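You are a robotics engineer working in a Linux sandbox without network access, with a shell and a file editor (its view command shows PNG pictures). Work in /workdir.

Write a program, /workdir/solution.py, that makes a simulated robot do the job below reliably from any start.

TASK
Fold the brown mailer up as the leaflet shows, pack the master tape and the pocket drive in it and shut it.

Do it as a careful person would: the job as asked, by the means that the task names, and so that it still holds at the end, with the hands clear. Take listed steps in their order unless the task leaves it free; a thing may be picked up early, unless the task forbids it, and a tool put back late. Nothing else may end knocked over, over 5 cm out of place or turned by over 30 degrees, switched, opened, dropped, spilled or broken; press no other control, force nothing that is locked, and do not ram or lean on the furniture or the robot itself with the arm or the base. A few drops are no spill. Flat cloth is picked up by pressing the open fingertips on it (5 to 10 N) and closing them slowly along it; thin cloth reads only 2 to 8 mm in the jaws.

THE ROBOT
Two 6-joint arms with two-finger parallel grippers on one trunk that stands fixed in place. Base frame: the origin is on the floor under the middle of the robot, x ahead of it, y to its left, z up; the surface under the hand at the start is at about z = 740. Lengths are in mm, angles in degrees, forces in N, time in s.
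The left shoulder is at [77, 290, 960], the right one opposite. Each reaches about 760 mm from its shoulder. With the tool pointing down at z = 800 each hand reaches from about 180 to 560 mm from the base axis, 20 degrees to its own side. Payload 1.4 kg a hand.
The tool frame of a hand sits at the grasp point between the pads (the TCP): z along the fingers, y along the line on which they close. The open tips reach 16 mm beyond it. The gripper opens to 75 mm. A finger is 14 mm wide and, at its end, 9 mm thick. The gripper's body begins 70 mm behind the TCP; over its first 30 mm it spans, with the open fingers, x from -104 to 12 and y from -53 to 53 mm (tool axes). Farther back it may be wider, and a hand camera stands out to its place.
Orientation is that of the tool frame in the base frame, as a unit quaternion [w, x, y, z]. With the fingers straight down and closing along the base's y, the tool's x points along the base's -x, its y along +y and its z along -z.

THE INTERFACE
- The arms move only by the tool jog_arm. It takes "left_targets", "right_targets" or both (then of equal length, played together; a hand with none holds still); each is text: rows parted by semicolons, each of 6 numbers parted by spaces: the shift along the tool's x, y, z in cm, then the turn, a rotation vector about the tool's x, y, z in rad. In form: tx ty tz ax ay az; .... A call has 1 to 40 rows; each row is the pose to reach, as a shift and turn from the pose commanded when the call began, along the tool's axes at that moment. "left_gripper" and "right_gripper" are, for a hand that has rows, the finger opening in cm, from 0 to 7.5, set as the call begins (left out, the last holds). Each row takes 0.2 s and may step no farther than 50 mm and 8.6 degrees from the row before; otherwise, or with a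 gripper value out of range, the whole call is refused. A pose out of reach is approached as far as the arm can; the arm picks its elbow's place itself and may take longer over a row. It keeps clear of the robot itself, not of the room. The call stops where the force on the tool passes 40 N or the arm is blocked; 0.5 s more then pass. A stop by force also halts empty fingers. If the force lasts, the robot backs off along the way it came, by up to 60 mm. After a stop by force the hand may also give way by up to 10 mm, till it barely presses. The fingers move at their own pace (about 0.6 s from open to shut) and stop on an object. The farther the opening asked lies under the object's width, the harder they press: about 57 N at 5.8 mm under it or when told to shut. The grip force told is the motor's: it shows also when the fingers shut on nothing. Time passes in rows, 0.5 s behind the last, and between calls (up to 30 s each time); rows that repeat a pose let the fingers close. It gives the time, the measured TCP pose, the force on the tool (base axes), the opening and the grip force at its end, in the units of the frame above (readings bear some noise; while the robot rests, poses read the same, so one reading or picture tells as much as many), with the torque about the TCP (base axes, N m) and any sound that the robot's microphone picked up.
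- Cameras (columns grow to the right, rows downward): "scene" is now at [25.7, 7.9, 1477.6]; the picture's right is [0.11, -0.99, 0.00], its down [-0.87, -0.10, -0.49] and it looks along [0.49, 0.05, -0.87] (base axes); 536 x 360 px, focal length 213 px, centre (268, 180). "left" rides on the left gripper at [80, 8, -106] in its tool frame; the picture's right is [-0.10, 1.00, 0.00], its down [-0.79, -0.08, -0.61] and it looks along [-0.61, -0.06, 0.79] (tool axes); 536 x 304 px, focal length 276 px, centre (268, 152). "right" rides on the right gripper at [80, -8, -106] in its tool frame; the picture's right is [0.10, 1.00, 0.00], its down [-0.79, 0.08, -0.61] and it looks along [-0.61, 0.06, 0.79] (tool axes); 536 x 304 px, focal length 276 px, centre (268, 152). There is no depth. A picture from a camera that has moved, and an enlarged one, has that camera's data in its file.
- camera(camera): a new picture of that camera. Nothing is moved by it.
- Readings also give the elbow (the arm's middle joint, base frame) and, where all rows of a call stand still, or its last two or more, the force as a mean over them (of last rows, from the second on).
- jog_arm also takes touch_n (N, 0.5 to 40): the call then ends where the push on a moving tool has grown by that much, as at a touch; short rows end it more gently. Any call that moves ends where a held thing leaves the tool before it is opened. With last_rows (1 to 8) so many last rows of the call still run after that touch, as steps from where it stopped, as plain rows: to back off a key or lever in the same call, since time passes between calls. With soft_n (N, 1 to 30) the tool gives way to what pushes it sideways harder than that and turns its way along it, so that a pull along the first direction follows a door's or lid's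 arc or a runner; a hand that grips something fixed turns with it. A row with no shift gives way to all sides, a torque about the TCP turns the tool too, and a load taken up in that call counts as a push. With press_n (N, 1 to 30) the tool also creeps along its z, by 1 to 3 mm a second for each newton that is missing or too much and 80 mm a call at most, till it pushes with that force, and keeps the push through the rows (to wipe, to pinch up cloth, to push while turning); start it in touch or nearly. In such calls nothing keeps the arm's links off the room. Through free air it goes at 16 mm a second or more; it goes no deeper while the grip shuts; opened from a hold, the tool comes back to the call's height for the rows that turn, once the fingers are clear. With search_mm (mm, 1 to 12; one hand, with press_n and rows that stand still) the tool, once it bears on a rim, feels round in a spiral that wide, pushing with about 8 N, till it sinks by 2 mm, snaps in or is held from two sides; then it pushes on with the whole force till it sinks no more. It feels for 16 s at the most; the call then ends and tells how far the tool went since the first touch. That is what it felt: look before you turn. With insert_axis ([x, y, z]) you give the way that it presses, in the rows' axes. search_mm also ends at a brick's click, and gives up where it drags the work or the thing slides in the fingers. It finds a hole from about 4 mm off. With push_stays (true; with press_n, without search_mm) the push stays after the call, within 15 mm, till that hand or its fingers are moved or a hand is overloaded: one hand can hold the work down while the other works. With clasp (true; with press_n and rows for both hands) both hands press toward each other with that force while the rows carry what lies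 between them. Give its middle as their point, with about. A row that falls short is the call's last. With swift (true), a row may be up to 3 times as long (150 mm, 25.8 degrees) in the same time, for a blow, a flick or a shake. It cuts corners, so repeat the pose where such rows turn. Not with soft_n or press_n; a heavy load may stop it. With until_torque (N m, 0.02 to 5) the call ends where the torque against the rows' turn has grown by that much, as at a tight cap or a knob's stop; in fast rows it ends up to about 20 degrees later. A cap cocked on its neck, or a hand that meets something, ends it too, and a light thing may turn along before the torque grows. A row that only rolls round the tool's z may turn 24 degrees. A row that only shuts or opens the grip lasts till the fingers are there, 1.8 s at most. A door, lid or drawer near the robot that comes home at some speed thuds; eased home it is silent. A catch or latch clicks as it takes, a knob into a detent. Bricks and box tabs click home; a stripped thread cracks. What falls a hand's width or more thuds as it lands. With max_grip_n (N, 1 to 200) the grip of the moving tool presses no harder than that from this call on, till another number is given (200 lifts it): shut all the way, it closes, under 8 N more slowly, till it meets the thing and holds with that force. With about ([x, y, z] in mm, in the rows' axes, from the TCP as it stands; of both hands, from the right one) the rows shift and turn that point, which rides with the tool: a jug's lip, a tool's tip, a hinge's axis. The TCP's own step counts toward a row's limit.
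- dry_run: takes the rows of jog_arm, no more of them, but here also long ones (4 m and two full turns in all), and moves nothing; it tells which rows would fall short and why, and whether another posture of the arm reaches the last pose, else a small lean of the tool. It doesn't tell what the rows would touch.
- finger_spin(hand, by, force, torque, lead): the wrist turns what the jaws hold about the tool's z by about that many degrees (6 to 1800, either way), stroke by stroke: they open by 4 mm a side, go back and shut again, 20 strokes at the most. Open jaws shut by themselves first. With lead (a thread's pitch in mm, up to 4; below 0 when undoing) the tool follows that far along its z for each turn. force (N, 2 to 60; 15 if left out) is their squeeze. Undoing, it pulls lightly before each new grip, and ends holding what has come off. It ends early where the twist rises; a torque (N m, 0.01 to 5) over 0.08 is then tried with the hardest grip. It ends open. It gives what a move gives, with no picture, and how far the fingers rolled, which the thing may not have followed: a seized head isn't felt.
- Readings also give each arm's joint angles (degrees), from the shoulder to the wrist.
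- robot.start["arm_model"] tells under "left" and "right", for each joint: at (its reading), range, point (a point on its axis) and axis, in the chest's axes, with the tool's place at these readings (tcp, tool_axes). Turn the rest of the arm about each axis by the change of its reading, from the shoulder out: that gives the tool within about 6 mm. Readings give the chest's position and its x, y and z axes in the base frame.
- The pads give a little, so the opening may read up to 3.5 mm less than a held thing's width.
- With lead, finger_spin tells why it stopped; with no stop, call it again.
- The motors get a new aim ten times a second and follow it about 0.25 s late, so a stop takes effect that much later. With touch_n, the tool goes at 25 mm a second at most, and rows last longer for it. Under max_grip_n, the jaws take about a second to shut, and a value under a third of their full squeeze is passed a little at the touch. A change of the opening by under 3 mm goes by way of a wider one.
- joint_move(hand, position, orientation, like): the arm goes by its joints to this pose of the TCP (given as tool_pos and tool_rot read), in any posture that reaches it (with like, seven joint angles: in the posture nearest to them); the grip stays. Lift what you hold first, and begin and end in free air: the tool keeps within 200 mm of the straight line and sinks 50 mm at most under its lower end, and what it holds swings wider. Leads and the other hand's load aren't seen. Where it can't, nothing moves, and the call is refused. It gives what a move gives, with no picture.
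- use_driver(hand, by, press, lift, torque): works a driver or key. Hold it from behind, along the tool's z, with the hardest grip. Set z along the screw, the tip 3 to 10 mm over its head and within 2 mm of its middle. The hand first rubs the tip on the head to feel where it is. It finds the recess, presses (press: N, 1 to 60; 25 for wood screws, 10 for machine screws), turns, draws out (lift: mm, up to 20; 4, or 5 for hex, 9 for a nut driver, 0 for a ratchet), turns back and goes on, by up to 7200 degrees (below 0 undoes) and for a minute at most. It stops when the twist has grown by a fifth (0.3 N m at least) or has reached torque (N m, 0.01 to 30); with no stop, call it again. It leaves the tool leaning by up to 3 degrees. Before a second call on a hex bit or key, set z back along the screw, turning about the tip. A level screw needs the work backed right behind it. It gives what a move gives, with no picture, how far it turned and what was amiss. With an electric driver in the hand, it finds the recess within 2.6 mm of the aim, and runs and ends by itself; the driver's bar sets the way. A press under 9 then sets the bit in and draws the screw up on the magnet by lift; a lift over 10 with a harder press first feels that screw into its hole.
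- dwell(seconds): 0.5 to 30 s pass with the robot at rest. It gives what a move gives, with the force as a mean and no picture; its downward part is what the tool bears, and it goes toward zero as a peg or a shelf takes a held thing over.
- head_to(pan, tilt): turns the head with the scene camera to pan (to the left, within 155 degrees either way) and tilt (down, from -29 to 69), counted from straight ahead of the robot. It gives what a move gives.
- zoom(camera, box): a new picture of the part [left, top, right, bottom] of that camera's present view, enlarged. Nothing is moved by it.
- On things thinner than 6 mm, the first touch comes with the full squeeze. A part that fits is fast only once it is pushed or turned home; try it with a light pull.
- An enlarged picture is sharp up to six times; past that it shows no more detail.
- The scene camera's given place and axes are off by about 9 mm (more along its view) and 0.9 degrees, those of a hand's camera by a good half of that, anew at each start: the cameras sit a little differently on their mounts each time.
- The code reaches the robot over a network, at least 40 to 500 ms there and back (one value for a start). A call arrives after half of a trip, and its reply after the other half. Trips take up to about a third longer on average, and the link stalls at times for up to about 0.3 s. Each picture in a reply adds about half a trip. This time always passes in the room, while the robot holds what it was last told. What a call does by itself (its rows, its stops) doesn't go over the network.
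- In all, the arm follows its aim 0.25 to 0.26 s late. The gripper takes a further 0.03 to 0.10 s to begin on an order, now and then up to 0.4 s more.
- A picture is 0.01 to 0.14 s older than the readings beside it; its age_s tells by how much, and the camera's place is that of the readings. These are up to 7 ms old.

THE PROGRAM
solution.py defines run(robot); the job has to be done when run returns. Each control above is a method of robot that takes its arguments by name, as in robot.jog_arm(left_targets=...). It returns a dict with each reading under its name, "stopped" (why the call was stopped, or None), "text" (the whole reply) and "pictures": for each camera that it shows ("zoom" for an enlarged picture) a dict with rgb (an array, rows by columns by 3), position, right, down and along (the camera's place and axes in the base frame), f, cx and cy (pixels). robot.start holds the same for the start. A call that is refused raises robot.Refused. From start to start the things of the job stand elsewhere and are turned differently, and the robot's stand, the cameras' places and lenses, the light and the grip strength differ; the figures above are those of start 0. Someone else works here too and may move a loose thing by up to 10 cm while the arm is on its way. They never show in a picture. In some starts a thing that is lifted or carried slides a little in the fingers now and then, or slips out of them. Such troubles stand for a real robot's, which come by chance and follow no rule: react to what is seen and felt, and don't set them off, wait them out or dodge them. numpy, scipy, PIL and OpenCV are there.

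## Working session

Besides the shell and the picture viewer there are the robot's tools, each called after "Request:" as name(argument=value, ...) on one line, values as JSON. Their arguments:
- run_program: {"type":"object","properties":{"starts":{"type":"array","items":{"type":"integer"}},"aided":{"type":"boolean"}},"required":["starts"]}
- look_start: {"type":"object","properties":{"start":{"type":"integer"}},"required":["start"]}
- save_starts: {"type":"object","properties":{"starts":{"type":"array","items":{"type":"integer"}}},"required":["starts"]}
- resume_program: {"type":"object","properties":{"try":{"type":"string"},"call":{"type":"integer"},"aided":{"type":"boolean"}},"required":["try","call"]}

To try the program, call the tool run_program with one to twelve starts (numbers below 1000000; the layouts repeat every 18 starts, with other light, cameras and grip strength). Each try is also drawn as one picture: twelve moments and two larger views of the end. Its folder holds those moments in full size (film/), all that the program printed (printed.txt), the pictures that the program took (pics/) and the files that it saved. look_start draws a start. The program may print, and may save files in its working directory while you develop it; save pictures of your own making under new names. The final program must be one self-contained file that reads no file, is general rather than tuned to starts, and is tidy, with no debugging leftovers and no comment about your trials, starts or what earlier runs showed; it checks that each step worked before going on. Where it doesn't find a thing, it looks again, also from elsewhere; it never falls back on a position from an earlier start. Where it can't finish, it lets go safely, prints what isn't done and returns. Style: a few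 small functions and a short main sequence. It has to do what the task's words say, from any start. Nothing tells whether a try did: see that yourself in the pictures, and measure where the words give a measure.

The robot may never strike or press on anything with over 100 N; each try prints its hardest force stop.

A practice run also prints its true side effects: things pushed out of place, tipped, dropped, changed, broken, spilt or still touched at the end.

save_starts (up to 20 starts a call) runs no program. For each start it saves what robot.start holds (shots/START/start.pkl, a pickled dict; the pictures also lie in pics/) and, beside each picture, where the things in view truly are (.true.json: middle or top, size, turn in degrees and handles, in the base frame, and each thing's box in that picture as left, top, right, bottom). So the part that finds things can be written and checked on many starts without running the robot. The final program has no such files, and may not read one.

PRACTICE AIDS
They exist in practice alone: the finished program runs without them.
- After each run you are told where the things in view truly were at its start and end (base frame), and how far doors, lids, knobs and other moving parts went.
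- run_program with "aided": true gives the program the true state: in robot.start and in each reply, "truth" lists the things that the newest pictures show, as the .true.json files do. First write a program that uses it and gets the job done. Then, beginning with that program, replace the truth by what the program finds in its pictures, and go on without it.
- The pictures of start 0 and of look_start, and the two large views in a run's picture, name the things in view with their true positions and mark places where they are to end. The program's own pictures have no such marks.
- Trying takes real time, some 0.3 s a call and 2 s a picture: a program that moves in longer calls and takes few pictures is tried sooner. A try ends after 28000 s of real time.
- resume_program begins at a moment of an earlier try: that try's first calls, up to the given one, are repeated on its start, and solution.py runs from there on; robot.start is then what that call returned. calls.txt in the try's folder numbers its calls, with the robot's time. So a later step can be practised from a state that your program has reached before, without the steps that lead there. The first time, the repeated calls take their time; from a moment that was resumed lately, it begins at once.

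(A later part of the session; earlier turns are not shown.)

```bash
cd /workdir; cat src/p_lid.py; cat dev/m17.py; cat /tmp/l.sh
```

```text
TUCKED = 112  # bent so far, the tuck flap passes the front wall and keeps most of its spring


def behind_tuck(job, angle, opening, gap=0, push=(0, 0, 0), radius=34):
    """The waypoint that lays the right hand's front finger on the outside of the tuck flap."""
    frame = panel_frames({**job.angle, 'tuck flap': angle})['tuck flap']
    R = turn(X, job.angle['lid'] * (job.angle['lid'] > 12) + np.interp(angle, [40, TUCKED], [0, -30])) @ hand(1, 55, 0, 90)
    return by_finger(1, frame((18, 212 + radius, -gap - np.interp(angle, [0, 60], [6.5, 10]))), R, opening, frame.R @ push)


def fold_tuck(job):
    """Clamps the lid high up and pushes the tuck flap over."""
    opening = 54
    grip_panel(job, -1, 'lid', (-58, 50, 116), hand(-1, 72, 1, 90), 14)
    report(job, 'clamp', 'bw l tf llw', -1)
    holder = job.now(-1)
    job.go(-1, *[at(holder.p - 5 * Y, holder.R, (0, -force, -14)) for force in (2, 4, 4, 0)])  # a back wall that leans out would tip the mailer
    report(job, 'clamp', 'bw l tf llw', -1)
    look(job, {'back wall': (70, 100)})
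    start, holder = job.angle['tuck flap'], job.now(-1)
    first = behind_tuck(job, start, opening, 18, radius=43)[0]
    job.go(1, at(first(-85 * Z) - 70 * Y, first.R), at(first(-85 * Z), first.R), at(first.p, first.R), speed=200, grip=opening)
    for part in np.split(np.r_[start + np.arange(3), np.linspace(start + 10, TUCKED + 2, 12)], 3):
        way = [behind_tuck(job, a, opening, push=np.interp(a - start, [0, 3, 40], [2, 7, 6]) * Z, radius=43) for a in part]
        job.both({1: way, -1: [at(holder.p, holder.R, -14 * Z - push * Y) for _, push in way]}, speed=45)
        report(job, 'tuck %d' % part[-1], 'bw l tf', 1, -1)
    job.hands.dwell(5)
    last = behind_tuck(job, 60, opening, 15)[0]
    job.go(1, behind_tuck(job, 95, opening), at(last.p, last.R), at(last(-60 * Z), last.R))
    report(job, 'rest', 'bw l tf', 1, -1)


def fold_wing(job, side):
    """Pushes a wing round with the front finger and pinches it flat against the lid."""
    name, R, opening = NAME[side] + ' lid wing', hand(side, 74, 0, 90), 52
    names = 'bw l tf llw rlw'
    place_tray(job, side)
    grip_panel(job, -side, 'front wall', (-side * 22, -55, 49), turn(X, 4) @ hand(-side, 62, 0, 90), 16, 86)
    report(job, 'held', names, -side)
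    look(job)

    def behind(angle, gap=5, force=0):
        give = {'back wall': np.interp(force * cos(angle), [-2, 0, 2], [84, job.angle['back wall'], 91]), 'lid': 1.6 * force * cos(angle)}
        frame = panel_frames({**job.angle, **give, name: angle})[name]
        return by_finger(side, frame((side * 113, 152, -1.5 - gap)), R, opening, force * frame.R @ Z)
    start = job.angle[name]
    first = behind(start, 22)[0]
    job.go(side, at(first(-45 * Z) - 60 * Y + 15 * Z, R), at(first(-45 * Z), R), at(first.p, R), speed=200, grip=opening)
    for part in np.split(np.r_[start + np.arange(3), np.linspace(start + 10, 135, 12)], 3):
        job.go(side, *[behind(a, force=np.interp(a - start, [0, 3, 40], [1.5, 5, 4])) for a in part], speed=45)
        report(job, 'wing %d' % part[-1], names, side, -side)
    job.go(side, at(job.now(side).p - 10 * Y, R), grip=30)
    job.hands.grip(side, 9)
    report(job, 'pinch', names, side, -side)
    job.hands.dwell(5)
    job.go(side, behind(140), behind(110), behind(90), behind(80, 12), at(behind(80, 12)[0](-60 * Z), R), grip=opening)
    report(job, 'rest', names, side, -side)


def lid_frame(job, angle):
    return panel_frames({**job.angle, 'lid': angle})['lid']


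def straddle(job):
    """Pushes the tuck flap down toward the lid's crease, and holds it so between the fingers."""
    opening, first = 54, behind_tuck(job, 58, 54, 18)[0]
    job.go(1, at(first(-70 * Z), first.R), at(first.p, first.R), speed=200, grip=opening)
    job.gripping.add(1)
    for part in np.split(np.linspace(58, TUCKED - 4, 6), 2):
        job.go(1, *[behind_tuck(job, a, opening, push=np.interp(a, [54, 100], [0, 5.5]) * vec(0, -np.interp(a, [70, 105], [.6, 0]), 1)) for a in part], speed=45)
        report(job, 'push %d' % part[-1], 'bw l tf', 1)
    job.hands.grip(1, 36)
    report(job, 'straddle', 'bw l tf', 1)
    look(job, {'lid': job.angle['lid'] + vec(-4, 24), 'tuck flap': (52, 120)})
    if job.angle['tuck flap'] < 96:
        raise Failed('the tuck flap slipped from the fingers')


def swing_lid(job):
    """Carries the lid round till the tuck flap's end is behind the front wall. Gives the point of the lid that the back finger lies on."""
    start = job.angle['lid']
    grasp = lid_frame(job, start).inverse() @ job.now(1)

    def on_lid(angle):
        """The force that shuts the lid and neither tips nor slides the mailer."""
        return lid_frame(job, angle).R @ vec(0, -min(7, 2.6 / np.tan(np.radians(max(angle, 1)))), 2.6)
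    job.go(1, at(job.now(1).p, job.now(1).R, on_lid(start) * (start > 12) - 7 * Z * (start <= 12)))
    report(job, 'free', 'bw l tf llw rlw', 1)
    for a, b in ((8, 24), (32, 48), (52, 58), (62, 70)):
        if b > start:
            job.go(1, *[(lid_frame(job, a) @ grasp, on_lid(a)) for a in np.linspace(max(a, start), b, 3)], speed=50)
        report(job, 'lid %d' % b, 'fw bw l tf llw rlw', 1)
    return grasp((0, -22, -4))


def tuck_in(job):
    """Swings the lid over, lets the tuck flap go behind the front wall and pushes the lid down."""
    straddle(job)
    spot, opening = swing_lid(job), 48

    def press(angle, slant, force):
        R = turn(X, slant) @ hand(1, 50, 0, 90)
        return at(lid_frame(job, angle)(spot) + R @ (0, opening / 2 + 4, 4), R, (0, -.4, -force))
    job.go(1, at(job.now(1).p, job.now(1).R, (0, -.4, -4.5)))
    report(job, 'firm', 'fw bw l tf llw rlw', 1)
    job.gripping.remove(1)
    job.go(1, press(76, 25, 4.5), speed=40, grip=opening)
    report(job, 'open', 'fw bw l tf llw rlw', 1)
    job.go(1, press(80, 10, 4.5), press(86, -3, 6), press(92, -10, 11), speed=40)
    job.hands.dwell(6)
    report(job, 'home', 'fw bw l tf llw rlw', 1)
    job.go(1, at(job.now(1).p, job.now(1).R), at(job.now(1).p + 70 * Z, job.now(1).R), speed=40)
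    job.angle.update({'back wall': 91, 'tuck flap': 88})
    report(job, 'tucked', 'fw bw l tf llw rlw', 1)


def press_home(job):
    """Presses the lid down while the other hand sets the front wall upright, so that it holds the tuck flap fast."""
    top, front = hand(1, 45, 0, 90), hand(-1, 45, 20, 90)
    job.go(1, at((40, -22, 140), top), at((4, -22, 88), top), speed=200, grip=0)
    job.go(1, *[at((4, -22, 64), top, -force * Z) for force in (0, 3, 7, 12)], speed=40)
    job.go(-1, at((-50, -100, 90), front), at((-6, -78, 42), front), speed=200, grip=0)
    job.go(-1, at((-6, -63, 42), front, 4 * Y), speed=40)
    job.hands.dwell(8)
    report(job, 'upright', 'fw bw l tf llw rlw', 1, -1)
    job.go(-1, at((-6, -80, 42), front), at((-50, -100, 90), front))
    job.go(1, at(job.now(1).p, top), at(job.now(1).p + 70 * Z, top), speed=40)
    report(job, 'shut', 'fw bw l tf llw rlw', 1)


def close_up_lid(job):
    place_tray(job)
    attempt(job, 'fold the tuck flap', fold_tuck, lambda: job.angle['tuck flap'] > 20, {'tuck flap': (-20, 80)}, 3)
    job.angle['tuck flap'] = 62  # seen almost edge on, it can't be measured well
    mark(job, 'tuck')
    for side in NAME:
        wing = NAME[side] + ' lid wing'
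        attempt(job, 'fold the ' + wing, lambda job: fold_wing(job, side), lambda: job.angle[wing] > 84, {wing: (0, 120)}, 4)
    mark(job, 'wings')
    place_tray(job)
    shut(job)


def shut(job):
    attempt(job, 'tuck the lid in', tuck_in, lambda: job.angle['lid'] > 72, {'lid': (0, 96)})
    attempt(job, 'press the lid home', press_home, lambda: job.angle['back wall'] + job.angle['lid'] > 179 and job.angle['front wall'] > 85,
            {'lid': (72, 96), 'front wall': (78, 94)}, 3)
def main(job):
    clear_space(job)
    place_blank(job)
    mark(job, 'placed')
    fold_walls(job)
    pack(job)
    mark(job, 'packed')
    close_up_lid(job)
    job.hands.dwell(10); look(job); report(job, 'end', 'fw bw l tf llw rlw'); shot(job, rad=110)
l() { python3 loc/t2.py $1 2>&1 | grep -v '^look\|^saw' | sed -E 's/ +/ /g; s/ (R|L) \[[^]]*\] F \[[^]]*\] op -?[0-9.]+//g; s/ [LR]\.f\|[a-z]+//g; s/ NEAR$//; s/ #[0-9]+ t=[0-9]+ box//' | cut -c1-220; }
lf() { python3 loc/t2.py $1 2>&1 | grep -v '^look\|^saw' | sed -E 's/ +/ /g; s/ NEAR$//; s/ #[0-9]+ t=[0-9]+ box//; s/([0-9])\.[0-9]?([] ])/\1\2/g' | cut -c1-220; }
```

```bash
cd /workdir; cat src/a_core.py src/n_step.py src/o_place.py
```

```text
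"""Fold the brown mailer, pack the master tape and the pocket drive, and shut it.

Lengths are in mm, angles in degrees and forces in N. The mailer's frame has its origin on the table
under the middle of its floor, X along its length, Y toward the lid and Z up. A side is +1 (right) or -1.
"""
import re
from contextlib import suppress

import cv2
import numpy as np
from scipy.spatial.transform import Rotation

X, Y, Z = np.eye(3)
NAME = {1: 'right', -1: 'left'}
STIFFNESS = np.array([80, 80, 80, 10, 10, 10.])  # of the joints, N m per rad
FLEX = .055  # a loaded link gives way by this share of its joint's trail, and the readings don't show it
CUBE = np.mgrid[-1:2:2, -1:2:2, -1:2:2].reshape(3, -1).T
JOINTS = [0, 1, 3, 4, 5, 6]  # the third of the seven readings is no real joint
TIP = 16.  # the fingertips lie this far beyond the TCP


class Failed(Exception):
    """A step did not work and can't be put right."""


def vec(*values):
    return np.array(values, float)


def turn(axis, degrees=None):
    """The rotation about an axis, or the one given by a rotation vector in rad."""
    axis = np.asarray(axis, float)
    return cv2.Rodrigues(axis if degrees is None else axis * np.radians(degrees))[0]


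def rotvec(R):
    return Rotation.from_matrix(R).as_rotvec()


def wrap(degrees):
    return (degrees + 180) % 360 - 180


def sin(degrees):
    return np.sin(np.radians(degrees))


def cos(degrees):
    return np.cos(np.radians(degrees))


def hand(side, out=0, near=0, roll=0):
    """A hand pointing down with its camera toward the mailer's front, then rolled (camera outward)
    and leant outward and toward the front."""
    lean = turn(np.radians([near, side * out, 0]))
    return lean @ turn(Z, side * roll) @ np.array([-Y, -X, -Z]).T


class Frame:
    """A place and a rotation."""

    def __init__(self, p=(0, 0, 0), R=np.eye(3)):
        self.p, self.R = np.array(p, float), np.array(R, float)

    def __call__(self, points):
        return np.asarray(points, float) @ self.R.T + self.p

    def __matmul__(self, other):
        return Frame(self(other.p), self.R @ other.R)

    def inverse(self):
        return Frame(-self.R.T @ self.p, self.R.T)

    def toward(self, other, share):
        return Frame(self.p + (other.p - self.p) * share, self.R @ turn(rotvec(self.R.T @ other.R) * share))

    def gap(self, other):
        return np.linalg.norm(self.p - other.p), np.degrees(np.linalg.norm(rotvec(self.R.T @ other.R)))

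    @property
    def yaw(self):
        return np.degrees(np.arctan2(self.R[1, 0], self.R[0, 0]))


class Arm:
    """One arm's kinematics. Its poses are those of the point between the fingertips."""

    def __init__(self, side, reading, model):
        self.side, self.name = side, NAME[side]
        chest = Frame(reading['chest position'], np.array(reading['chest axes']).T)
        self.at = np.radians(model['at'])[JOINTS]
        self.limits = np.radians(np.add(model['range'], (.5, -.5)))[JOINTS].T
        self.limits[0, 2] = np.radians(25)  # a straight elbow might flip over
        self.points = chest(model['point'])[JOINTS]
        axes = (np.array(model['axis']) @ chest.R.T)[JOINTS]
        self.axes = axes / np.linalg.norm(axes, axis=1)[:, None]
        tool = Rotation.from_matrix(np.array(model['tool_axes']).T).as_matrix()
        self.home = chest @ Frame(model['tcp'], tool) @ Frame(TIP * Z)
        self.offset = np.zeros(6)  # from the joints' readings to their true angles
        self.shift = np.zeros(3)  # from where the arm is told to stand to where it does
        self.mount = Frame()  # from where the hand's camera is told to sit to where it does
        self.read(reading)
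        self.settle()

    def read(self, reading):
        w, x, y, z = reading[self.name + '_tool_rot']
        self.pose = Frame(reading[self.name + '_tool_pos'], Rotation.from_quat([x, y, z, w]).as_matrix()) @ Frame(TIP * Z)
        self.q = self.solve(self.pose, np.radians(reading[self.name + '_joint angles'])[JOINTS])[0]
        self.opening = reading[self.name + '_opening']

    def settle(self):
        """Takes the present pose as what the motors were last told."""
        self.sent = self.pose
        self.aim, self.push = self.true_pose(), np.zeros(3)

    def links(self, q):
        """The pose at these joint angles, and a point and the axis of each joint."""
        link, points, axes = Frame(), [], []
        for point, axis, angle in zip(self.points, self.axes, q - self.at):
            points.append(link(point))
            axes.append(link.R @ axis)
            R = turn(axis * angle)
            link = link @ Frame(point - R @ point, R)
        return link @ self.home, np.array(points), np.array(axes)

    def forward(self, q):
        """The pose and the Jacobian at these joint angles."""
        pose, points, axes = self.links(q)
        return pose, np.vstack([np.cross(axes, pose.p - points).T, axes.T])

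    def solve(self, pose, q):
        """The joint angles near q for a pose, and by how much they miss it. At a joint's limit the hand's rotation gives way first."""
        weight = vec(1, 1, 1, 40, 40, 40)
        for _ in range(40):
            now, J = self.forward(q)
            miss, J = weight * np.r_[pose.p - now.p, rotvec(pose.R @ now.R.T)], J * weight[:, None]
            for _ in range(2):
                step = np.linalg.solve(J.T @ J + (4 + 20 * np.linalg.norm(miss)) * np.eye(6), J.T @ miss)
                J = J * ~((q <= self.limits[0]) & (step < 0) | (q >= self.limits[1]) & (step > 0))
            q = np.clip(q + step, *self.limits)
            if np.abs(step).max() < 1e-4:
                break
        return q, np.linalg.norm(miss)

    def loaded(self, pose, push, q):
        """What to tell the soft joints so that they push with a force at a true pose."""
        q, miss = self.solve(Frame(-self.shift) @ pose, q)
        trail = self.forward(q)[1][:3].T @ push / 1000 / STIFFNESS
        return self.links(np.clip(q - self.offset + (1 + FLEX) * trail, *self.limits))[0], q, miss

    def trail(self):
        return self.solve(self.sent, self.q)[0] - self.q

    def force(self):
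        """The force with which the fingertips push, from how far the joints trail."""
        weight = vec(1, 1, 1, 6, 6, 6)
        lever = self.forward(self.q)[1][:3].T * weight[:, None] / 1000
        return np.linalg.lstsq(lever, STIFFNESS * self.trail() * weight, rcond=None)[0]

    def true_pose(self):
        return Frame(self.shift) @ self.links(self.q + self.offset - FLEX * self.trail())[0]

    def fingers(self):
        """Points whose hulls cover the fingers and the palm."""
        pose = self.true_pose()
        corners = (7, -6, 8), (7, 8, 8), (-12, -6, 6), (-12, 8, 6), (16, -6, -75), (16, 32, -75), (-70, -6, -60), (-70, 32, -60)
        return [pose([(x, side * (self.opening / 2 + y), z) for x, y, z in corners]) for side in NAME] \
            + [pose((-45, 0, -88) + CUBE * (60, 75, 12))]

    def parts(self):
        """Points whose hulls cover the whole arm."""
        pose, joints = self.true_pose(), self.links(self.q + self.offset)[1] + self.shift
        rods = [(joints[1], joints[2], 48), (joints[2], joints[3], 40), (joints[3], joints[4], 48),
                (joints[4], pose((-44, 0, -120)), 36), (pose((0, 0, -135)), pose((85, 0, -128)), 18)]
        return self.fingers() + [np.r_[a + CUBE * radius, b + CUBE * radius] for a, b, radius in rods]


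def at(point, R, push=(0, 0, 0)):
    """A waypoint: where the fingertips go, how the hand stands and with what force it pushes."""
    return Frame(point, R), np.array(push, float)


class Hands:
    """Moves both arms along waypoints."""

    def __init__(self, robot):
        self.robot = robot
        self.arm = {side: Arm(side, robot.start, robot.start['arm_model'][name]) for side, name in NAME.items()}
        self.clicks = 0
        self.lost = True  # whether the motors' aim may differ from what they were last told

    def note(self, reply):
        if 'left_tool_pos' in reply:
            for arm in self.arm.values():
                arm.read(reply)
        self.clicks += 'click' in reply['text']
        return reply

    def plan(self, arm, way, frame, speed):
        """Rows (told pose, meant pose, force) through the waypoints."""
        rows, q, last, last_push, told = [], arm.q, arm.aim, arm.push, arm.sent
        for pose, push in way:
            pose, push = frame @ pose, frame.R @ push
            shift, angle = last.gap(pose)
            count = max(shift / (speed / 5), angle / 6.5, np.linalg.norm(push - last_push) / 5, .1)
            for share in np.linspace(0, 1, int(np.ceil(count)) + 1)[1:]:
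                meant, force = last.toward(pose, share), last_push + (push - last_push) * share
                before, (target, q, miss) = q, arm.loaded(meant, force, q)
                self.check(arm, q, miss)
                shift, angle = told.gap(target)
                parts = int(max(shift / 42, angle / 8, np.abs(q - before).max() / .16)) + 1
                rows += [(told.toward(target, (i + 1) / parts), meant, force) for i in range(parts)]
                told = target
            last, last_push = pose, push
        return rows

    def check(self, arm, q, miss):
        if miss > 25:
            raise Failed('a pose is out of reach of the %s hand' % arm.name)

    def move(self, ways, frame=Frame(), speed=100, grip=None):
        """Takes the hands through their waypoints together."""
        rows = {side: self.plan(self.arm[side], way, frame, speed) for side, way in ways.items()}
        count = max(len(r) for r in rows.values())
        rows = {side: [r[i * len(r) // count] for i in range(count)] for side, r in rows.items()}
        first, lack = 0, 0
        while first < count:
            reply = self.jog({side: own[first:first + 40] for side, own in rows.items()}, grip)
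            short = re.search(r'row (\d+):.*short by ([\d.]+) mm', reply['text'])  # such a row is its call's last
            last = min(count, first + (int(short[1]) if short else 40))
            for side, own in rows.items():
                arm = self.arm[side]
                arm.sent, arm.aim, arm.push = own[last - 1]
            if reply['stopped']:
                return self.go_on(reply['stopped'], {side: own[first:] for side, own in rows.items()}, speed)
            first, lack = last, lack + (float(short[2]) + 1 if short else 0)
            self.lost |= lack > 0
            if lack > 20 and first < count:
                raise Failed('a move fell short')

    def jog(self, rows, grip):
        call = {}
        for side, own in rows.items():
            arm = self.arm[side]
            steps = [(arm.sent @ Frame(-TIP * Z)).inverse() @ row[0] @ Frame(-TIP * Z) for row in own]
            call[arm.name + '_targets'] = '; '.join('%.3f %.3f %.3f %.5f %.5f %.5f' % (*s.p / 10, *rotvec(s.R)) for s in steps)
            if grip is not None:
                call[arm.name + '_gripper'] = grip / 10
        return self.note(self.robot.jog_arm(**call))

    def go_on(self, why, rows, speed):
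        """After a stop both arms go slack. A move that stopped only because card slid from the fingers is taken up again."""
        ways = {side: [(arm.aim, arm.push)] for side, arm in self.arm.items()}
        for arm in self.arm.values():
            arm.settle()
        self.lost = True
        row = re.search(r'row (\d+).*left the tool', why)
        if not row:
            raise Failed('a move was stopped')
        self.move({**ways, **{side: [r[1:] for r in own[int(row[1]) - 1:]] for side, own in rows.items()}}, speed=speed)

    def grip(self, side, opening, force=200):
        """Opens or shuts the fingers while the hand stands still, and gives the opening that they come to."""
        reply = self.note(self.robot.jog_arm(**{NAME[side] + '_targets': '0 0 0 0 0 0', NAME[side] + '_gripper': opening / 10}, max_grip_n=force))
        if reply['stopped']:
            self.go_on(reply['stopped'], {}, 100)
        return self.arm[side].opening

    def dwell(self, seconds):
        self.note(self.robot.dwell(seconds=seconds))

    def recover(self):
        """Tells both arms anew where to be, in the base frame. They must be in free air."""
        for arm in self.arm.values() if self.lost else ():
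            tcp = arm.sent @ Frame(-TIP * Z)
            x, y, z, w = Rotation.from_matrix(tcp.R).as_quat().tolist()
            like = np.insert(np.degrees(arm.q), 2, 0).tolist()
            with suppress(self.robot.Refused):
                self.note(self.robot.joint_move(hand=arm.name, position=tcp.p.tolist(), orientation=[w, x, y, z], like=like))
        self.lost = False


def hold(job, side, point, R, push=(0, 0, -18)):
    """Presses shut fingertips on the card."""
    point = vec(*point, 5)
    job.go(side, at(point + 85 * Z, R), at(point + 14 * Z, R), speed=220, grip=0)
    job.go(side, at(point - 4 * Z, R), speed=60)
    job.go(side, at(job.now(side).p, R, push))


def grip_panel(job, side, name, point, R, force, angle=91):
    """Grips a panel that stands about upright, sets its wall to an angle and presses the mailer on the table by it."""
    upright = Frame(point, R)
    now = panel_frames(job.angle)[name] @ panel_frames({'front wall': angle, 'back wall': angle})[name].inverse() @ upright
    rolled = R @ turn(rotvec(R.T @ now.R) * (.3, 1, 1))  # the arm can't follow the whole slant of the lid
    job.go(side, *round_lid(job, side, Frame(now(-95 * Z), rolled)), speed=220, grip=75 if name == 'lid' else 56)
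    job.go(side, at(now.p, rolled), speed=100)
    job.gripping.add(side)
    if not 1 < job.hands.grip(side, 0) < 8:
        raise Failed('the fingers missed the ' + name)
    job.go(side, at(upright.p + (job.now(side).p - now.p) * (1, 0, 1), R, -force * Z / 2), speed=50)
    job.go(side, at(job.now(side).p, R, -force * Z))
    job.angle[name.replace('lid', 'back wall')] = angle - 1


def grip_front(job, side, x=48, out=30, force=16):
    grip_panel(job, side, 'front wall', (side * x, -51, 35), hand(side, out, -1, 90), force)


def lift_off(job, *sides, height=110):
    """Takes the load off the hands, lets go and draws them back along the fingers."""
    for side in job.gripping & set(sides):
        job.go(side, at(job.now(side).p, job.now(side).R))
        job.hands.grip(side, 45)
        job.gripping.remove(side)
        job.go(side, at(job.now(side)(-70 * Z), job.now(side).R), speed=150)
    now = {side: job.now(side) for side in sides}
    job.both({side: [at(pose.p, pose.R), at(pose(-max(0, height - pose.p[2]) * Z), pose.R)] for side, pose in now.items()}, speed=200)


def withdraw(job):
    """Lets go and takes both hands clear, even if a move is stopped on the way."""
    for _ in range(3):
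        with suppress(Failed):
            lift_off(job, *NAME)
            return make_way(job, *NAME)
    raise Failed('the hands are caught')


def attempt(job, what, step, done, unsure=None, tries=5):
    """Repeats a step till a new picture shows that it has worked. Unsure names the angles that it changes, with their ranges."""
    for _ in range(tries):
        if done():
            return
        try:
            step(job)
        except Failed as trouble:
            report(job, 'FAILED %s' % trouble, '', 1, -1)
        withdraw(job)
        look_well(job, unsure)
    if not done():
        raise Failed('could not ' + what)


MIDDLE = vec(0, 45, 0)  # the flat blank lies within 230 mm of this point
SLIDING = .42  # friction of card on the table
WORKING_ROOM = {1: (355, 205, 0), 0: (0, 0, 0), -1: (-295, 125, 0)}  # how far a hand that works from the side stands out


def placed(job, point, where, yaw):
    """The mailer's frame with this point of it at this place."""
    R = turn(Z, yaw)
    return Frame(vec(*where, job.box.p[2]) - R @ (point * vec(1, 1, 0)), R)


def best_place(job, point, where, yaws, landings, outline=corners({}), ahead=slice(-90, 91, 5)):
    """The mailer's frame with a point of it near a place: its outline clear of other things at each yaw,
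    and at the last with room on the table to land a finger at some spots."""
    places = np.insert(np.mgrid[ahead, -90:91:5].reshape(2, -1).T + where, 2, 0, axis=1)[:, None]
    clear = job.table.clear(places + np.concatenate([(outline - point) @ turn(Z, yaw).T for yaw in yaws]))
    inside = job.table.inside(places + (np.array(landings) - point) @ turn(Z, yaws[-1]).T)
    lack = np.maximum(15 - clear.min(axis=1), 0) + np.maximum(22 - inside.min(axis=1), 0)
    return placed(job, point, places[np.argmin(np.linalg.norm(places[:, 0, :2] - where, axis=1) + 5 * lack), 0, :2], yaws[-1])


def blank_place(job):
    """Where the front wall's edge is handy for the right hand and the lid's wing for the left, and neither is too near the trunk."""
    places = [best_place(job, MIDDLE, (400, 40), [yaw], [(26, -124, 0), (-92, 211, 0)]) for yaw in (-47, -41, -35)]
    return next((place for place in places if place.p[0] > 340), places[-1])


def tray_place(job, side=0, flap=0):
    """Where the mailer stands once its walls are up: with room for a hand on one side and, if need be, table beyond a side flap's end."""
    outline = np.vstack([corners({'front wall': 90, 'back wall': 66}), np.linspace(0, WORKING_ROOM[side], 16)])
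    places = [best_place(job, np.zeros(3), (386, 25), [yaw], [(flap * 224, -27, 0)], outline, slice(-5, 31, 5)) for yaw in (-90, 14 * flap - 90)]
    return places[int(places[0].p[0] > 405)]


def lies_at(job, goal, point=(0, 0, 0), turned=4):
    return np.linalg.norm(job.box(point) - goal(point)) < 11.5 and abs(wrap(job.box.yaw - goal.yaw)) < turned


def slide(job, sides, goal, force, extra=1.):
    """Takes the mailer to the goal with hands that press on it or grip it."""
    grasps, start, twist = {side: job.now(side) for side in sides}, job.box, wrap(goal.yaw - job.box.yaw)
    pivot = np.mean([grasp.p for grasp in grasps.values()], axis=0)
    poses = [placed(job, pivot, (start(pivot) + share * (goal(pivot) - start(pivot)))[:2], start.yaw + share * twist)
             for share in np.linspace(0, extra, 9)]
    ways = {}
    for side, grasp in grasps.items():
        path = [pose @ grasp for pose in poses]
        heading = np.gradient([step.p for step in path], axis=0)
        heading /= np.linalg.norm(heading, axis=1)[:, None] + .3
        ways[side] = [(path[0], -force * Z)] + [(step, force * (SLIDING * h - Z)) for step, h in zip(path, heading)]
    job.hands.move(ways, speed=90)
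    job.box = goal


def press_spots(start, goal):
    """For each hand, a spot well inside the blank, far out on its own side and clear of the trunk, and how the hand stands there."""
    inside = cv2.erode(np.uint8(LABELS >= 0), np.ones((57, 57)))[::20, ::20]
    spots, pose = np.insert(np.argwhere(inside)[:, ::-1] * 10. - GRID, 2, 0, axis=1), start.toward(goal, .5)
    ahead, left, _ = (pose(spots) - (370, pose(MIDDLE)[1], 0)).T
    cost = .8 * np.maximum(np.abs(ahead) - 15, 0) + 3 * np.maximum(305 - np.minimum(start(spots), goal(spots))[:, 0], 0)
    return {side: (spots[np.argmin(np.abs(left + side * 125) + cost)], turn(Z, -90 - pose.yaw) @ hand(side, out=28, roll=72)) for side in NAME}


def drag(job):
    """Presses the fingertips of both hands on the flat blank, and slides and turns it toward its place."""
    goal = blank_place(job)
    twist = wrap(goal.yaw - job.box.yaw)
    if abs(twist) > 48:
        goal = best_place(job, MIDDLE, (400, 40), job.box.yaw + np.sign(twist) * np.arange(0, 45, 11), [MIDDLE])
    spots = press_spots(job.box, goal).items()
    job.both({side: [at(spot + 80 * Z, R), at(spot + 35 * Z, R)] for side, (spot, R) in spots}, speed=220, grip=0)
    job.both({side: [at(spot + 2 * Z, R)] for side, (spot, R) in spots}, speed=50)
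    slide(job, NAME, goal, 6, 1.1)
    report(job, 'dragged', '', 1, -1)


def place_blank(job):
    attempt(job, 'turn the flat mailer', drag, lambda: lies_at(job, blank_place(job), MIDDLE, 6), tries=9)


def place_tray(job, side=0, flap=0):
    """Moves the mailer by its front wall."""
    def carry(job):
        grip_front(job, -1, 28, 9, 0)
        slide(job, [-1], goal, 0)
        report(job, 'carried', '', -1)
    goal = tray_place(job, side, flap)
    attempt(job, 'set the mailer straight', carry, lambda: lies_at(job, goal), {'back wall': (56, 100)})
```

```bash
cd /workdir; cat src/p_fold.py; diff dev/src053/p_lid.py src/p_lid.py; cat loc/a24.py loc/a5.py
```

```text
class Flap:
    """A wall of the mailer, and the point of an edge by which a hand raises it."""

    def __init__(self, name, side, pivot, edge, moment):
        self.name, self.side = name, side
        self.pivot = vec(*pivot, 1.5)
        self.radius = np.linalg.norm(vec(*edge, 1.5) - self.pivot)
        self.out = (vec(*edge, 1.5) - self.pivot) / self.radius
        self.force = moment / self.radius

    def along(self, angle):
        return self.out * cos(angle) + Z * sin(angle)

    def normal(self, angle):
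        return Z * cos(angle) - self.out * sin(angle)

    def edge(self, angle):
        return self.pivot + self.radius * self.along(angle)

    def behind(self, angle, overlap):
        """Where the fingertips are when they lie against the flap, so far below its edge."""
        point = self.edge(angle) - overlap * self.along(max(angle, 90)) + 8 * self.out
        return np.maximum(point, (-np.inf, -np.inf, 3))


def break_crease(job, flap, R, top, squeeze, slant=(0, 0, 0)):
    """Slides the shut fingers over the table against the edge of a flat wall and lifts it by friction."""
    side, out = flap.side, flap.out
    beside = flap.edge(0) + 14 * out + 3 * Z
    job.go(side, at(beside + 70 * Z, R), at(beside + 10 * Z, R), speed=220, grip=0)
    job.go(side, at(beside - 6 * Z, R), at(beside - 6 * Z, R, -3.5 * Z), speed=40)
    start = job.now(side).p - 6 * out
    job.go(side, *[at(start, R, -share * min(squeeze[1][0], 7.5) * (out + slant) - 3.5 * Z) for share in np.linspace(.3, 1, 8)])
    offset = job.now(side).p - flap.edge(0)
    report(job, 'touch', ini(flap.name), side, -side)
    if abs(offset @ out - 7) > 9:
        raise Failed('the fingers missed the edge of the ' + flap.name)
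    way = [at(flap.edge(a) + offset, R, flap.force * min(1, a / 8) * flap.normal(a) - np.interp(a, *squeeze) * (flap.along(a) + slant))
           for a in (0, 3, *np.arange(top, 6, -10)[::-1])]
    job.go(side, *way, speed=flap.radius * .8)
    report(job, 'lift', ini(flap.name), side, -side)
    job.go(side, at(job.now(side).p + 8 * out, R), at(flap.edge(top / 2) + 25 * out + 12 * Z, R), speed=150)


def push_over(job, flap, stance, top, overlap, last):
    """Gets behind a wall that has begun to rise, pushes it on to the top angle and holds it there. Stance gives the hand's rotation at each angle."""
    side, start = flap.side, job.angle[flap.name]
    first = flap.behind(start, overlap) + 14 * flap.out
    job.go(side, at(first + 10 * flap.out + (overlap + 20) * Z, stance(start)), at(first, stance(start)), speed=220, grip=0)
    way = [at(flap.behind(a, overlap), stance(a), flap.force * np.interp(a, [start, start + 12], [0, 1])
              * (np.interp(a, [start, start * 1.5 + 25], [0, 1]) * flap.normal(a) - np.interp(a, [35, 50, 80], [.8, .6, 0]) * flap.along(a)))
           for a in np.linspace(start, top, 14)]
    job.go(side, *way, at(flap.behind(top, overlap), stance(top), last * flap.force * flap.normal(top)), speed=flap.radius)
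    job.hands.dwell(7)
    report(job, 'over', ini(flap.name) + ' l llw', side, -side)
    job.go(side, *[at(flap.behind(a, overlap), stance(a)) for a in np.linspace(top - 10, 65, 6)], at(flap.behind(62, -25), stance(62)), speed=200)
    report(job, 'rest', ini(flap.name) + ' l llw', side, -side)


def raise_front(job):
    flap = Flap('front wall', 1, (26, -51.5), (26, -112.3), 265)
    if job.angle[flap.name] < 8:
        hold(job, -1, (0, 22), hand(-1, near=-33, roll=90), (0, -4, -18))
        break_crease(job, flap, hand(1, roll=-90), 50, ([15, 50], [8, 7.5]))
    else:
        hold(job, -1, (-10, 62), hand(-1, near=-33, roll=90), (0, -3, -15))
        push_over(job, flap, lambda angle: hand(1, 10, 15, -90), 148, 13, 2.8)


def raise_back(job):
    """The half-raised lid outweighs the floor and tips it, so its angle is measured with the floor held down."""
    flap = Flap('back wall', -1, (-92, 51.5), (-92, 199), 265)
    if job.angle[flap.name] < 35:
        hold(job, 1, (-20, 5), hand(1, out=30, roll=60), (0, 3, -18))
        look(job, {flap.name: (0, 40)})
        for enough in 12, 12, 7, 6:
            if job.angle[flap.name] >= enough:
                break
            break_crease(job, flap, hand(-1, roll=71), 55, ([15, 50], [8, 5]), -.3 * X)
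            make_way(job, -1)
            look(job, {flap.name: (0, 40)})
        lift_off(job, 1)
    if job.angle[flap.name] >= 6:
        hold(job, 1, (141, 0), hand(1, out=33, near=21), (0, 0, -18))
        push_over(job, flap, lambda angle: hand(-1, np.interp(angle, [105, 145], [39, 15]), roll=85), 145, 18, 1.3)
        job.go(1, at(job.now(1).p + 100 * Z, job.now(1).R), speed=200)


EAR_STANCES = {'back': ([0, 60, 100], [(42, 10, -25), (45, 16, -30), (45, 28, -30)]),
               'front': ([0, 60, 130], [(40, 18, 100), (45, 15, 90), (45, 8, 80)])}


def fold_ear(job, side, end):
    """Pushes an ear round low down, so that its wall stays upright."""
    name, toward = '%s %s ear' % (NAME[side], end), 1 if end == 'back' else -1

    def behind(angle, gap=10, radius=36, force=0):
        frame = panel_frames({**job.angle, name: angle})[name]
        knots, stances = EAR_STANCES[end]
        R = hand(side, *(np.interp(angle, knots, column) for column in zip(*stances)))
        return at(frame((side * (80 + radius), toward * 65, -gap)), R, force * frame.R @ Z)
    start = job.angle[name]
    first = behind(start, 22, 85)[0]
    job.go(side, at(first.p + 70 * Z, first.R), at(first.p, first.R), behind(start, 22), speed=200, grip=0)
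    job.go(side, *[behind(a, force=np.interp(a - start, [0, 15], [0, 3])) for a in np.linspace(start, 146, 14)], speed=45)
    job.hands.dwell(3)
    report(job, 'ear', ini(name) + ' fw bw', side, -side)
    last = behind(146)[0]
    job.go(side, behind(125), behind(110), at(behind(110)[0].p + (side * 45, 0, 70), last.R), speed=150)
    report(job, 'rest', ini(name) + ' fw bw', side, -side)


def fold_ears(job, side):
    place_tray(job, side)
    grip_front(job, -side)
    report(job, 'grip', 'fw', -side)
    for end in ('back', 'front'):
        if job.angle['%s %s ear' % (NAME[side], end)] < 68:
            fold_ear(job, side, end)


def by_finger(side, point, R, opening, push=(0, 0, 0)):
    """The waypoint that puts the middle of one finger's tip on a point: the inner finger, or the front one if the hand is rolled."""
    return at(point + R @ (0, -side * (opening / 2 + 4), 4), R, push)


def side_parts(side):
    return [NAME[side] + part for part in (' outer wall', ' wall top', ' inner wall')]


def behind_strip(side, outer, bend, across=0., along=0., gap=5):
    """The waypoint that lays the inner finger on the end of a side flap whose two upper creases share the bend."""
    parts, slope = side_parts(side), outer + bend
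    frame = panel_frames(dict(zip(parts, (outer, bend / 2, bend / 2))))[parts[2]]
    lean, near = np.interp(slope, [60, 130, 180, 240], [0, 15, 15, 0]), np.interp(slope, [40, 100], [0, 32])
    point = frame((side * 209.5, np.interp(slope, [40, 120], [-20, -13]), -1.5)) - turn(-side * Y, max(slope, 90 - lean)) @ (side * 20, 0, gap)
    return by_finger(side, np.maximum(point, (-np.inf, -np.inf, 8)), hand(side, lean, near), 62, frame.R @ (-side * along, 0, across))


def roll_over(job, side):
    """Pushes a half-raised side flap up, over the ears and down with one finger, while the other comes to lie outside."""
    names = ' '.join(map(ini, side_parts(side)))
    outer, top, inner = (job.angle[name] for name in side_parts(side))
    bend, first = top + inner, behind_strip(side, outer, top + inner, gap=20)[0]
    job.go(side, at(first.p + (side * 10, 0, 60), first.R), at(first.p, first.R), speed=220, grip=62)
    steps = [(o, bend + np.interp(o - outer, [0, 20], [0, 22]), np.interp(o - outer, [0, 15], [.5, 1.7]), np.interp(o + bend, [30, 70], [2, 0]))
             for o in np.linspace(outer, 90, 7)]
    steps += [(90, b, 3.3, np.interp(b, [90, 130], [0, -2])) for b in np.linspace(min(bend + 22, 130), 152, 9)[1:]]
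    for i in range(0, len(steps), 5):
        job.go(side, *(behind_strip(side, *step) for step in steps[i:i + 5]), speed=70)
        report(job, 'roll %d %d' % steps[i + 4][:2], names + ' fw bw l llw', side)
        if side * (job.now(side).p - behind_strip(side, *steps[i + 4])[0].p)[0] > 8.5 or np.linalg.norm(job.hands.arm[side].force()) > 10:
            job.go(side, *(behind_strip(side, *step[:2]) for step in steps[i + 3::-2]), at(first.p, first.R), speed=70)
            raise Failed('the %s wall is caught' % NAME[side])


def rock(job, side, squeeze, lean):
    """Grips the double wall and leans inward. The fingers roll on it, and the inner one draws the inner wall down."""
    R, clicks, x = hand(side, 0, 32), job.hands.clicks, job.now(side).p[0]
    job.hands.grip(side, 14)
    job.go(side, at((x, -10, 25), R))
    job.hands.grip(side, 0, squeeze)
    point = job.now(side).p
    for angle in np.linspace(0, lean, 4):
        if job.hands.clicks == clicks:
            job.go(side, *[at(point, turn(Y, -side * angle) @ R, (side * angle * squeeze / 80, 0, -12))] * 2, speed=30)
            report(job, 'rock %g %.0f' % (squeeze, angle), ' '.join(map(ini, side_parts(side))), side)
    job.go(side, at(job.now(side).p, job.now(side).R))
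    job.hands.grip(side, 16)
    job.go(side, at(point, R))


def stroke(job, side, squeeze, lean):
    """Grips the double wall lightly and pushes down, so that the fingers slide and drag the inner wall along."""
    R, clicks, x = hand(side, lean, 32), job.hands.clicks, job.now(side).p[0]
    job.hands.grip(side, 14)
    job.go(side, at((x, -10, 39), R))
    job.hands.grip(side, 0, squeeze)
    for force in 14, 19, 24:
        if job.hands.clicks == clicks and job.now(side).p[2] > 25:
            job.go(side, at((x, -10, 32), R, -force * Z), speed=30)
            report(job, 'stroke', ' '.join(map(ini, side_parts(side))), side)
    job.go(side, at(job.now(side).p, R))


def latch(job, side):
    """Squeezes the double wall shut, and works the inner wall down till its tab clicks into the slot."""
    names = ' '.join(map(ini, side_parts(side))) + ' fw bw'
    R, clicks = hand(side, 0, 32), job.hands.clicks
    job.go(side, *[at((side * 84, -10, 26), R, -6 * Z)] * 2, grip=46)
    job.go(side, at((side * 79, -10, job.now(side).p[2]), R))
    report(job, 'deep', names, side)
    for way, squeeze, lean in [(rock, 20, 13), (rock, 12, 15), (rock, 30, 15), (stroke, 6, 0), (stroke, 7, 2), (stroke, 6, -2), (stroke, 8.5, 1), (stroke, 5, 4)] * 2:
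        if job.hands.clicks == clicks and job.hands.grip(side, 0) > 11:
            report(job, 'jam', names, side)
            job.go(side, at(job.now(side).p, R, 4 * Z), at(job.now(side).p, R))
        report(job, 'shut', names, side)
        if job.hands.clicks > clicks:
            break
        way(job, side, squeeze, lean)


def flatten_wing(job):
    """Pushes back the wing by which the back wall was raised, as it would stand in the side flap's way."""
    R = hand(-1, 35, 10, 90)
    job.go(-1, at((-135, 5, 150), R), at((-108, 12, 118), R), speed=200, grip=0)
    job.go(-1, at((-108, 60, 118), R, 2.5 * Y), speed=60)
    report(job, 'flatten', 'llw l bw', -1)
    job.go(-1, at((-108, 25, 118), R), at((-150, 5, 140), R), speed=150)
    job.angle['left lid wing'] = -3
    report(job, 'flat', 'llw l bw', -1)


def raise_side(job, side):
    """Lifts a side flap off the table, and tells whether a finger fits under its end."""
    names = side_parts(side)

    def risen():
        return panel_frames(job.angle)[names[2]]((side * 209.5, 0, 0))[2] >= 15
    for _ in range(3):
        if not risen():
            break_crease(job, Flap(names[0], side, (side * 83.3, -27), (side * 209.5, -27), 160), hand(side), 55, ([3, 15], [6, 3]))
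            make_way(job, side)
            look(job, dict.fromkeys(names[:2], (0, 50)))
    return risen()


def fold_side(job, side):
    """One hand holds the mailer by its lid while the other rolls a side flap over the ears."""
    place_tray(job, side, side)
    grip_panel(job, -side, 'lid', (-side * 57, 51, 91), turn(X, -2) @ hand(-side, 55, 0, 90), 15)
    report(job, 'held', 'fw bw l', -side)
    if side < 0:
        flatten_wing(job)
        make_way(job, -1)
    look(job, {'back wall': (60, 100)})
    if job.angle['back wall'] < 78:
        raise Failed('the back wall is not upright')
    if raise_side(job, side):
        roll_over(job, side)
        clicks = job.hands.clicks
        try:
            latch(job, side)
        finally:
            job.hands.grip(side, 40)
            if job.hands.clicks == clicks:  # a loose inner wall would hook the finger
                job.go(side, *(behind_strip(side, *step) for step in ((90, 150), (90, 130), (80, 110), (60, 100), (45, 90, 0, 0, 25))), speed=60, grip=62)
                report(job, 'backed', ' '.join(map(ini, side_parts(side))), side)


def fold_walls(job):
    attempt(job, 'raise the front wall', raise_front, lambda: job.angle['front wall'] > 74, {'front wall': (0, 100)}, 7)
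    attempt(job, 'raise the back wall', raise_back, lambda: job.angle['back wall'] > 62, {'back wall': (0, 100), 'left lid wing': (0, 50)})
    mark(job, 'back')
    for side in NAME:
        ears = ['%s %s ear' % (NAME[side], end) for end in ('back', 'front')]
        attempt(job, 'fold the %s ears' % NAME[side], lambda job: fold_ears(job, side), lambda: min(job.angle[ear] for ear in ears) > 68,
                {'back wall': (56, 100), **dict.fromkeys(ears, (0, 110))}, 3)
    mark(job, 'ears')
    for side in NAME:
        parts = side_parts(side)
        attempt(job, 'fold the %s wall' % NAME[side], lambda job: fold_side(job, side), lambda: sum(job.angle[part] for part in parts) > 245,
                {'back wall': (56, 100), **dict.fromkeys(parts[:2], (2, 90))})
    mark(job, 'tray')
17a18,20
>     holder = job.now(-1)
>     job.go(-1, *[at(holder.p - 5 * Y, holder.R, (0, -force, -14)) for force in (2, 4, 4, 0)])  # a back wall that leans out would tip the mailer
>     report(job, 'clamp', 'bw l tf llw', -1)
22c25
<     for part in np.split(np.r_[start + np.arange(3), np.linspace(start + 10, TUCKED + 5, 12)], 3):
---
>     for part in np.split(np.r_[start + np.arange(3), np.linspace(start + 10, TUCKED + 2, 12)], 3):
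65,66c68
<     opening, start = 54, job.angle['tuck flap']
<     first = behind_tuck(job, start, opening, 18)[0]
---
>     opening, first = 54, behind_tuck(job, 58, 54, 18)[0]
68,69c70,72
<     for part in np.split(np.linspace(start, TUCKED - 4, 6), 2):
<         job.go(1, *[behind_tuck(job, a, opening, push=np.interp(a - start, [0, 15], [0, 5.5]) * vec(0, -np.interp(a, [70, 105], [.6, 0]), 1)) for a in part], speed=45)
---
>     job.gripping.add(1)
>     for part in np.split(np.linspace(58, TUCKED - 4, 6), 2):
>         job.go(1, *[behind_tuck(job, a, opening, push=np.interp(a, [54, 100], [0, 5.5]) * vec(0, -np.interp(a, [70, 105], [.6, 0]), 1)) for a in part], speed=45)
72a76,78
>     look(job, {'lid': job.angle['lid'] + vec(-4, 24), 'tuck flap': (52, 120)})
>     if job.angle['tuck flap'] < 96:
>         raise Failed('the tuck flap slipped from the fingers')
77d82
<     straddle(job)
93,94c98,100
< def shut_lid(job):
<     """Swings the lid over and presses it home, while the other hand sets the front wall upright."""
---
> def tuck_in(job):
>     """Swings the lid over, lets the tuck flap go behind the front wall and pushes the lid down."""
>     straddle(job)
101a108
>     job.gripping.remove(1)
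104,106c111,112
<     job.go(1, press(80, 10, 4.5), speed=40)
<     report(job, 'let go', 'fw bw l tf llw rlw', 1)
<     job.go(1, press(86, -3, 6), press(92, -10, 11), speed=40)
---
>     job.go(1, press(80, 10, 4.5), press(86, -3, 6), press(92, -10, 11), speed=40)
>     job.hands.dwell(6)
108,114c114
<     R = hand(-1, 45, 20, 90)
<     job.go(-1, at((-75, -100, 90), R), at((-45, -76, 48), R), speed=200, grip=0)
<     job.go(-1, at((-45, -62, 48), R, 3.5 * Y), speed=40)
<     job.hands.dwell(10)
<     report(job, 'upright', 'fw bw l tf llw rlw', 1, -1)
<     job.go(-1, at((-45, -80, 48), R), at((-75, -100, 90), R))
<     job.go(1, press(90, -10, 0), at(press(90, -10, 0)[0].p + 70 * Z, press(90, -10, 0)[0].R), speed=40)
---
>     job.go(1, at(job.now(1).p, job.now(1).R), at(job.now(1).p + 70 * Z, job.now(1).R), speed=40)
115a116,129
>     report(job, 'tucked', 'fw bw l tf llw rlw', 1)
> 
> 
> def press_home(job):
>     """Presses the lid down while the other hand sets the front wall upright, so that it holds the tuck flap fast."""
>     top, front = hand(1, 45, 0, 90), hand(-1, 45, 20, 90)
>     job.go(1, at((40, -22, 140), top), at((4, -22, 88), top), speed=200, grip=0)
>     job.go(1, *[at((4, -22, 64), top, -force * Z) for force in (0, 3, 7, 12)], speed=40)
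>     job.go(-1, at((-50, -100, 90), front), at((-6, -78, 42), front), speed=200, grip=0)
>     job.go(-1, at((-6, -63, 42), front, 4 * Y), speed=40)
>     job.hands.dwell(8)
>     report(job, 'upright', 'fw bw l tf llw rlw', 1, -1)
>     job.go(-1, at((-6, -80, 42), front), at((-50, -100, 90), front))
>     job.go(1, at(job.now(1).p, top), at(job.now(1).p + 70 * Z, top), speed=40)
129c143,149
<     attempt(job, 'shut the lid', shut_lid, lambda: job.angle['lid'] > 84, {'lid': (0, 96)}, 3)
---
>     shut(job)
> 
> 
> def shut(job):
>     attempt(job, 'tuck the lid in', tuck_in, lambda: job.angle['lid'] > 72, {'lid': (0, 96)})
>     attempt(job, 'press the lid home', press_home, lambda: job.angle['back wall'] + job.angle['lid'] > 179 and job.angle['front wall'] > 85,
>             {'lid': (72, 96), 'front wall': (78, 94)}, 3)
def main(job):
    job.angle.update({n: TRUTH[n]['now'] for n in job.angle if n in TRUTH}); look(job)
    if os.environ['P']=='ears':
        for side in NAME: fold_ears(job, side); withdraw(job); look(job)
    else: close_up_lid(job)
def main(job):
    if 'S' in os.environ: job.robot.preset(**eval('dict(%s)' % os.environ['S'])); job.hands.dwell(1)
    job.angle.update({n: TRUTH[n]['now'] for n in job.angle if n in TRUTH})
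    look(job)
    shut(job)
```

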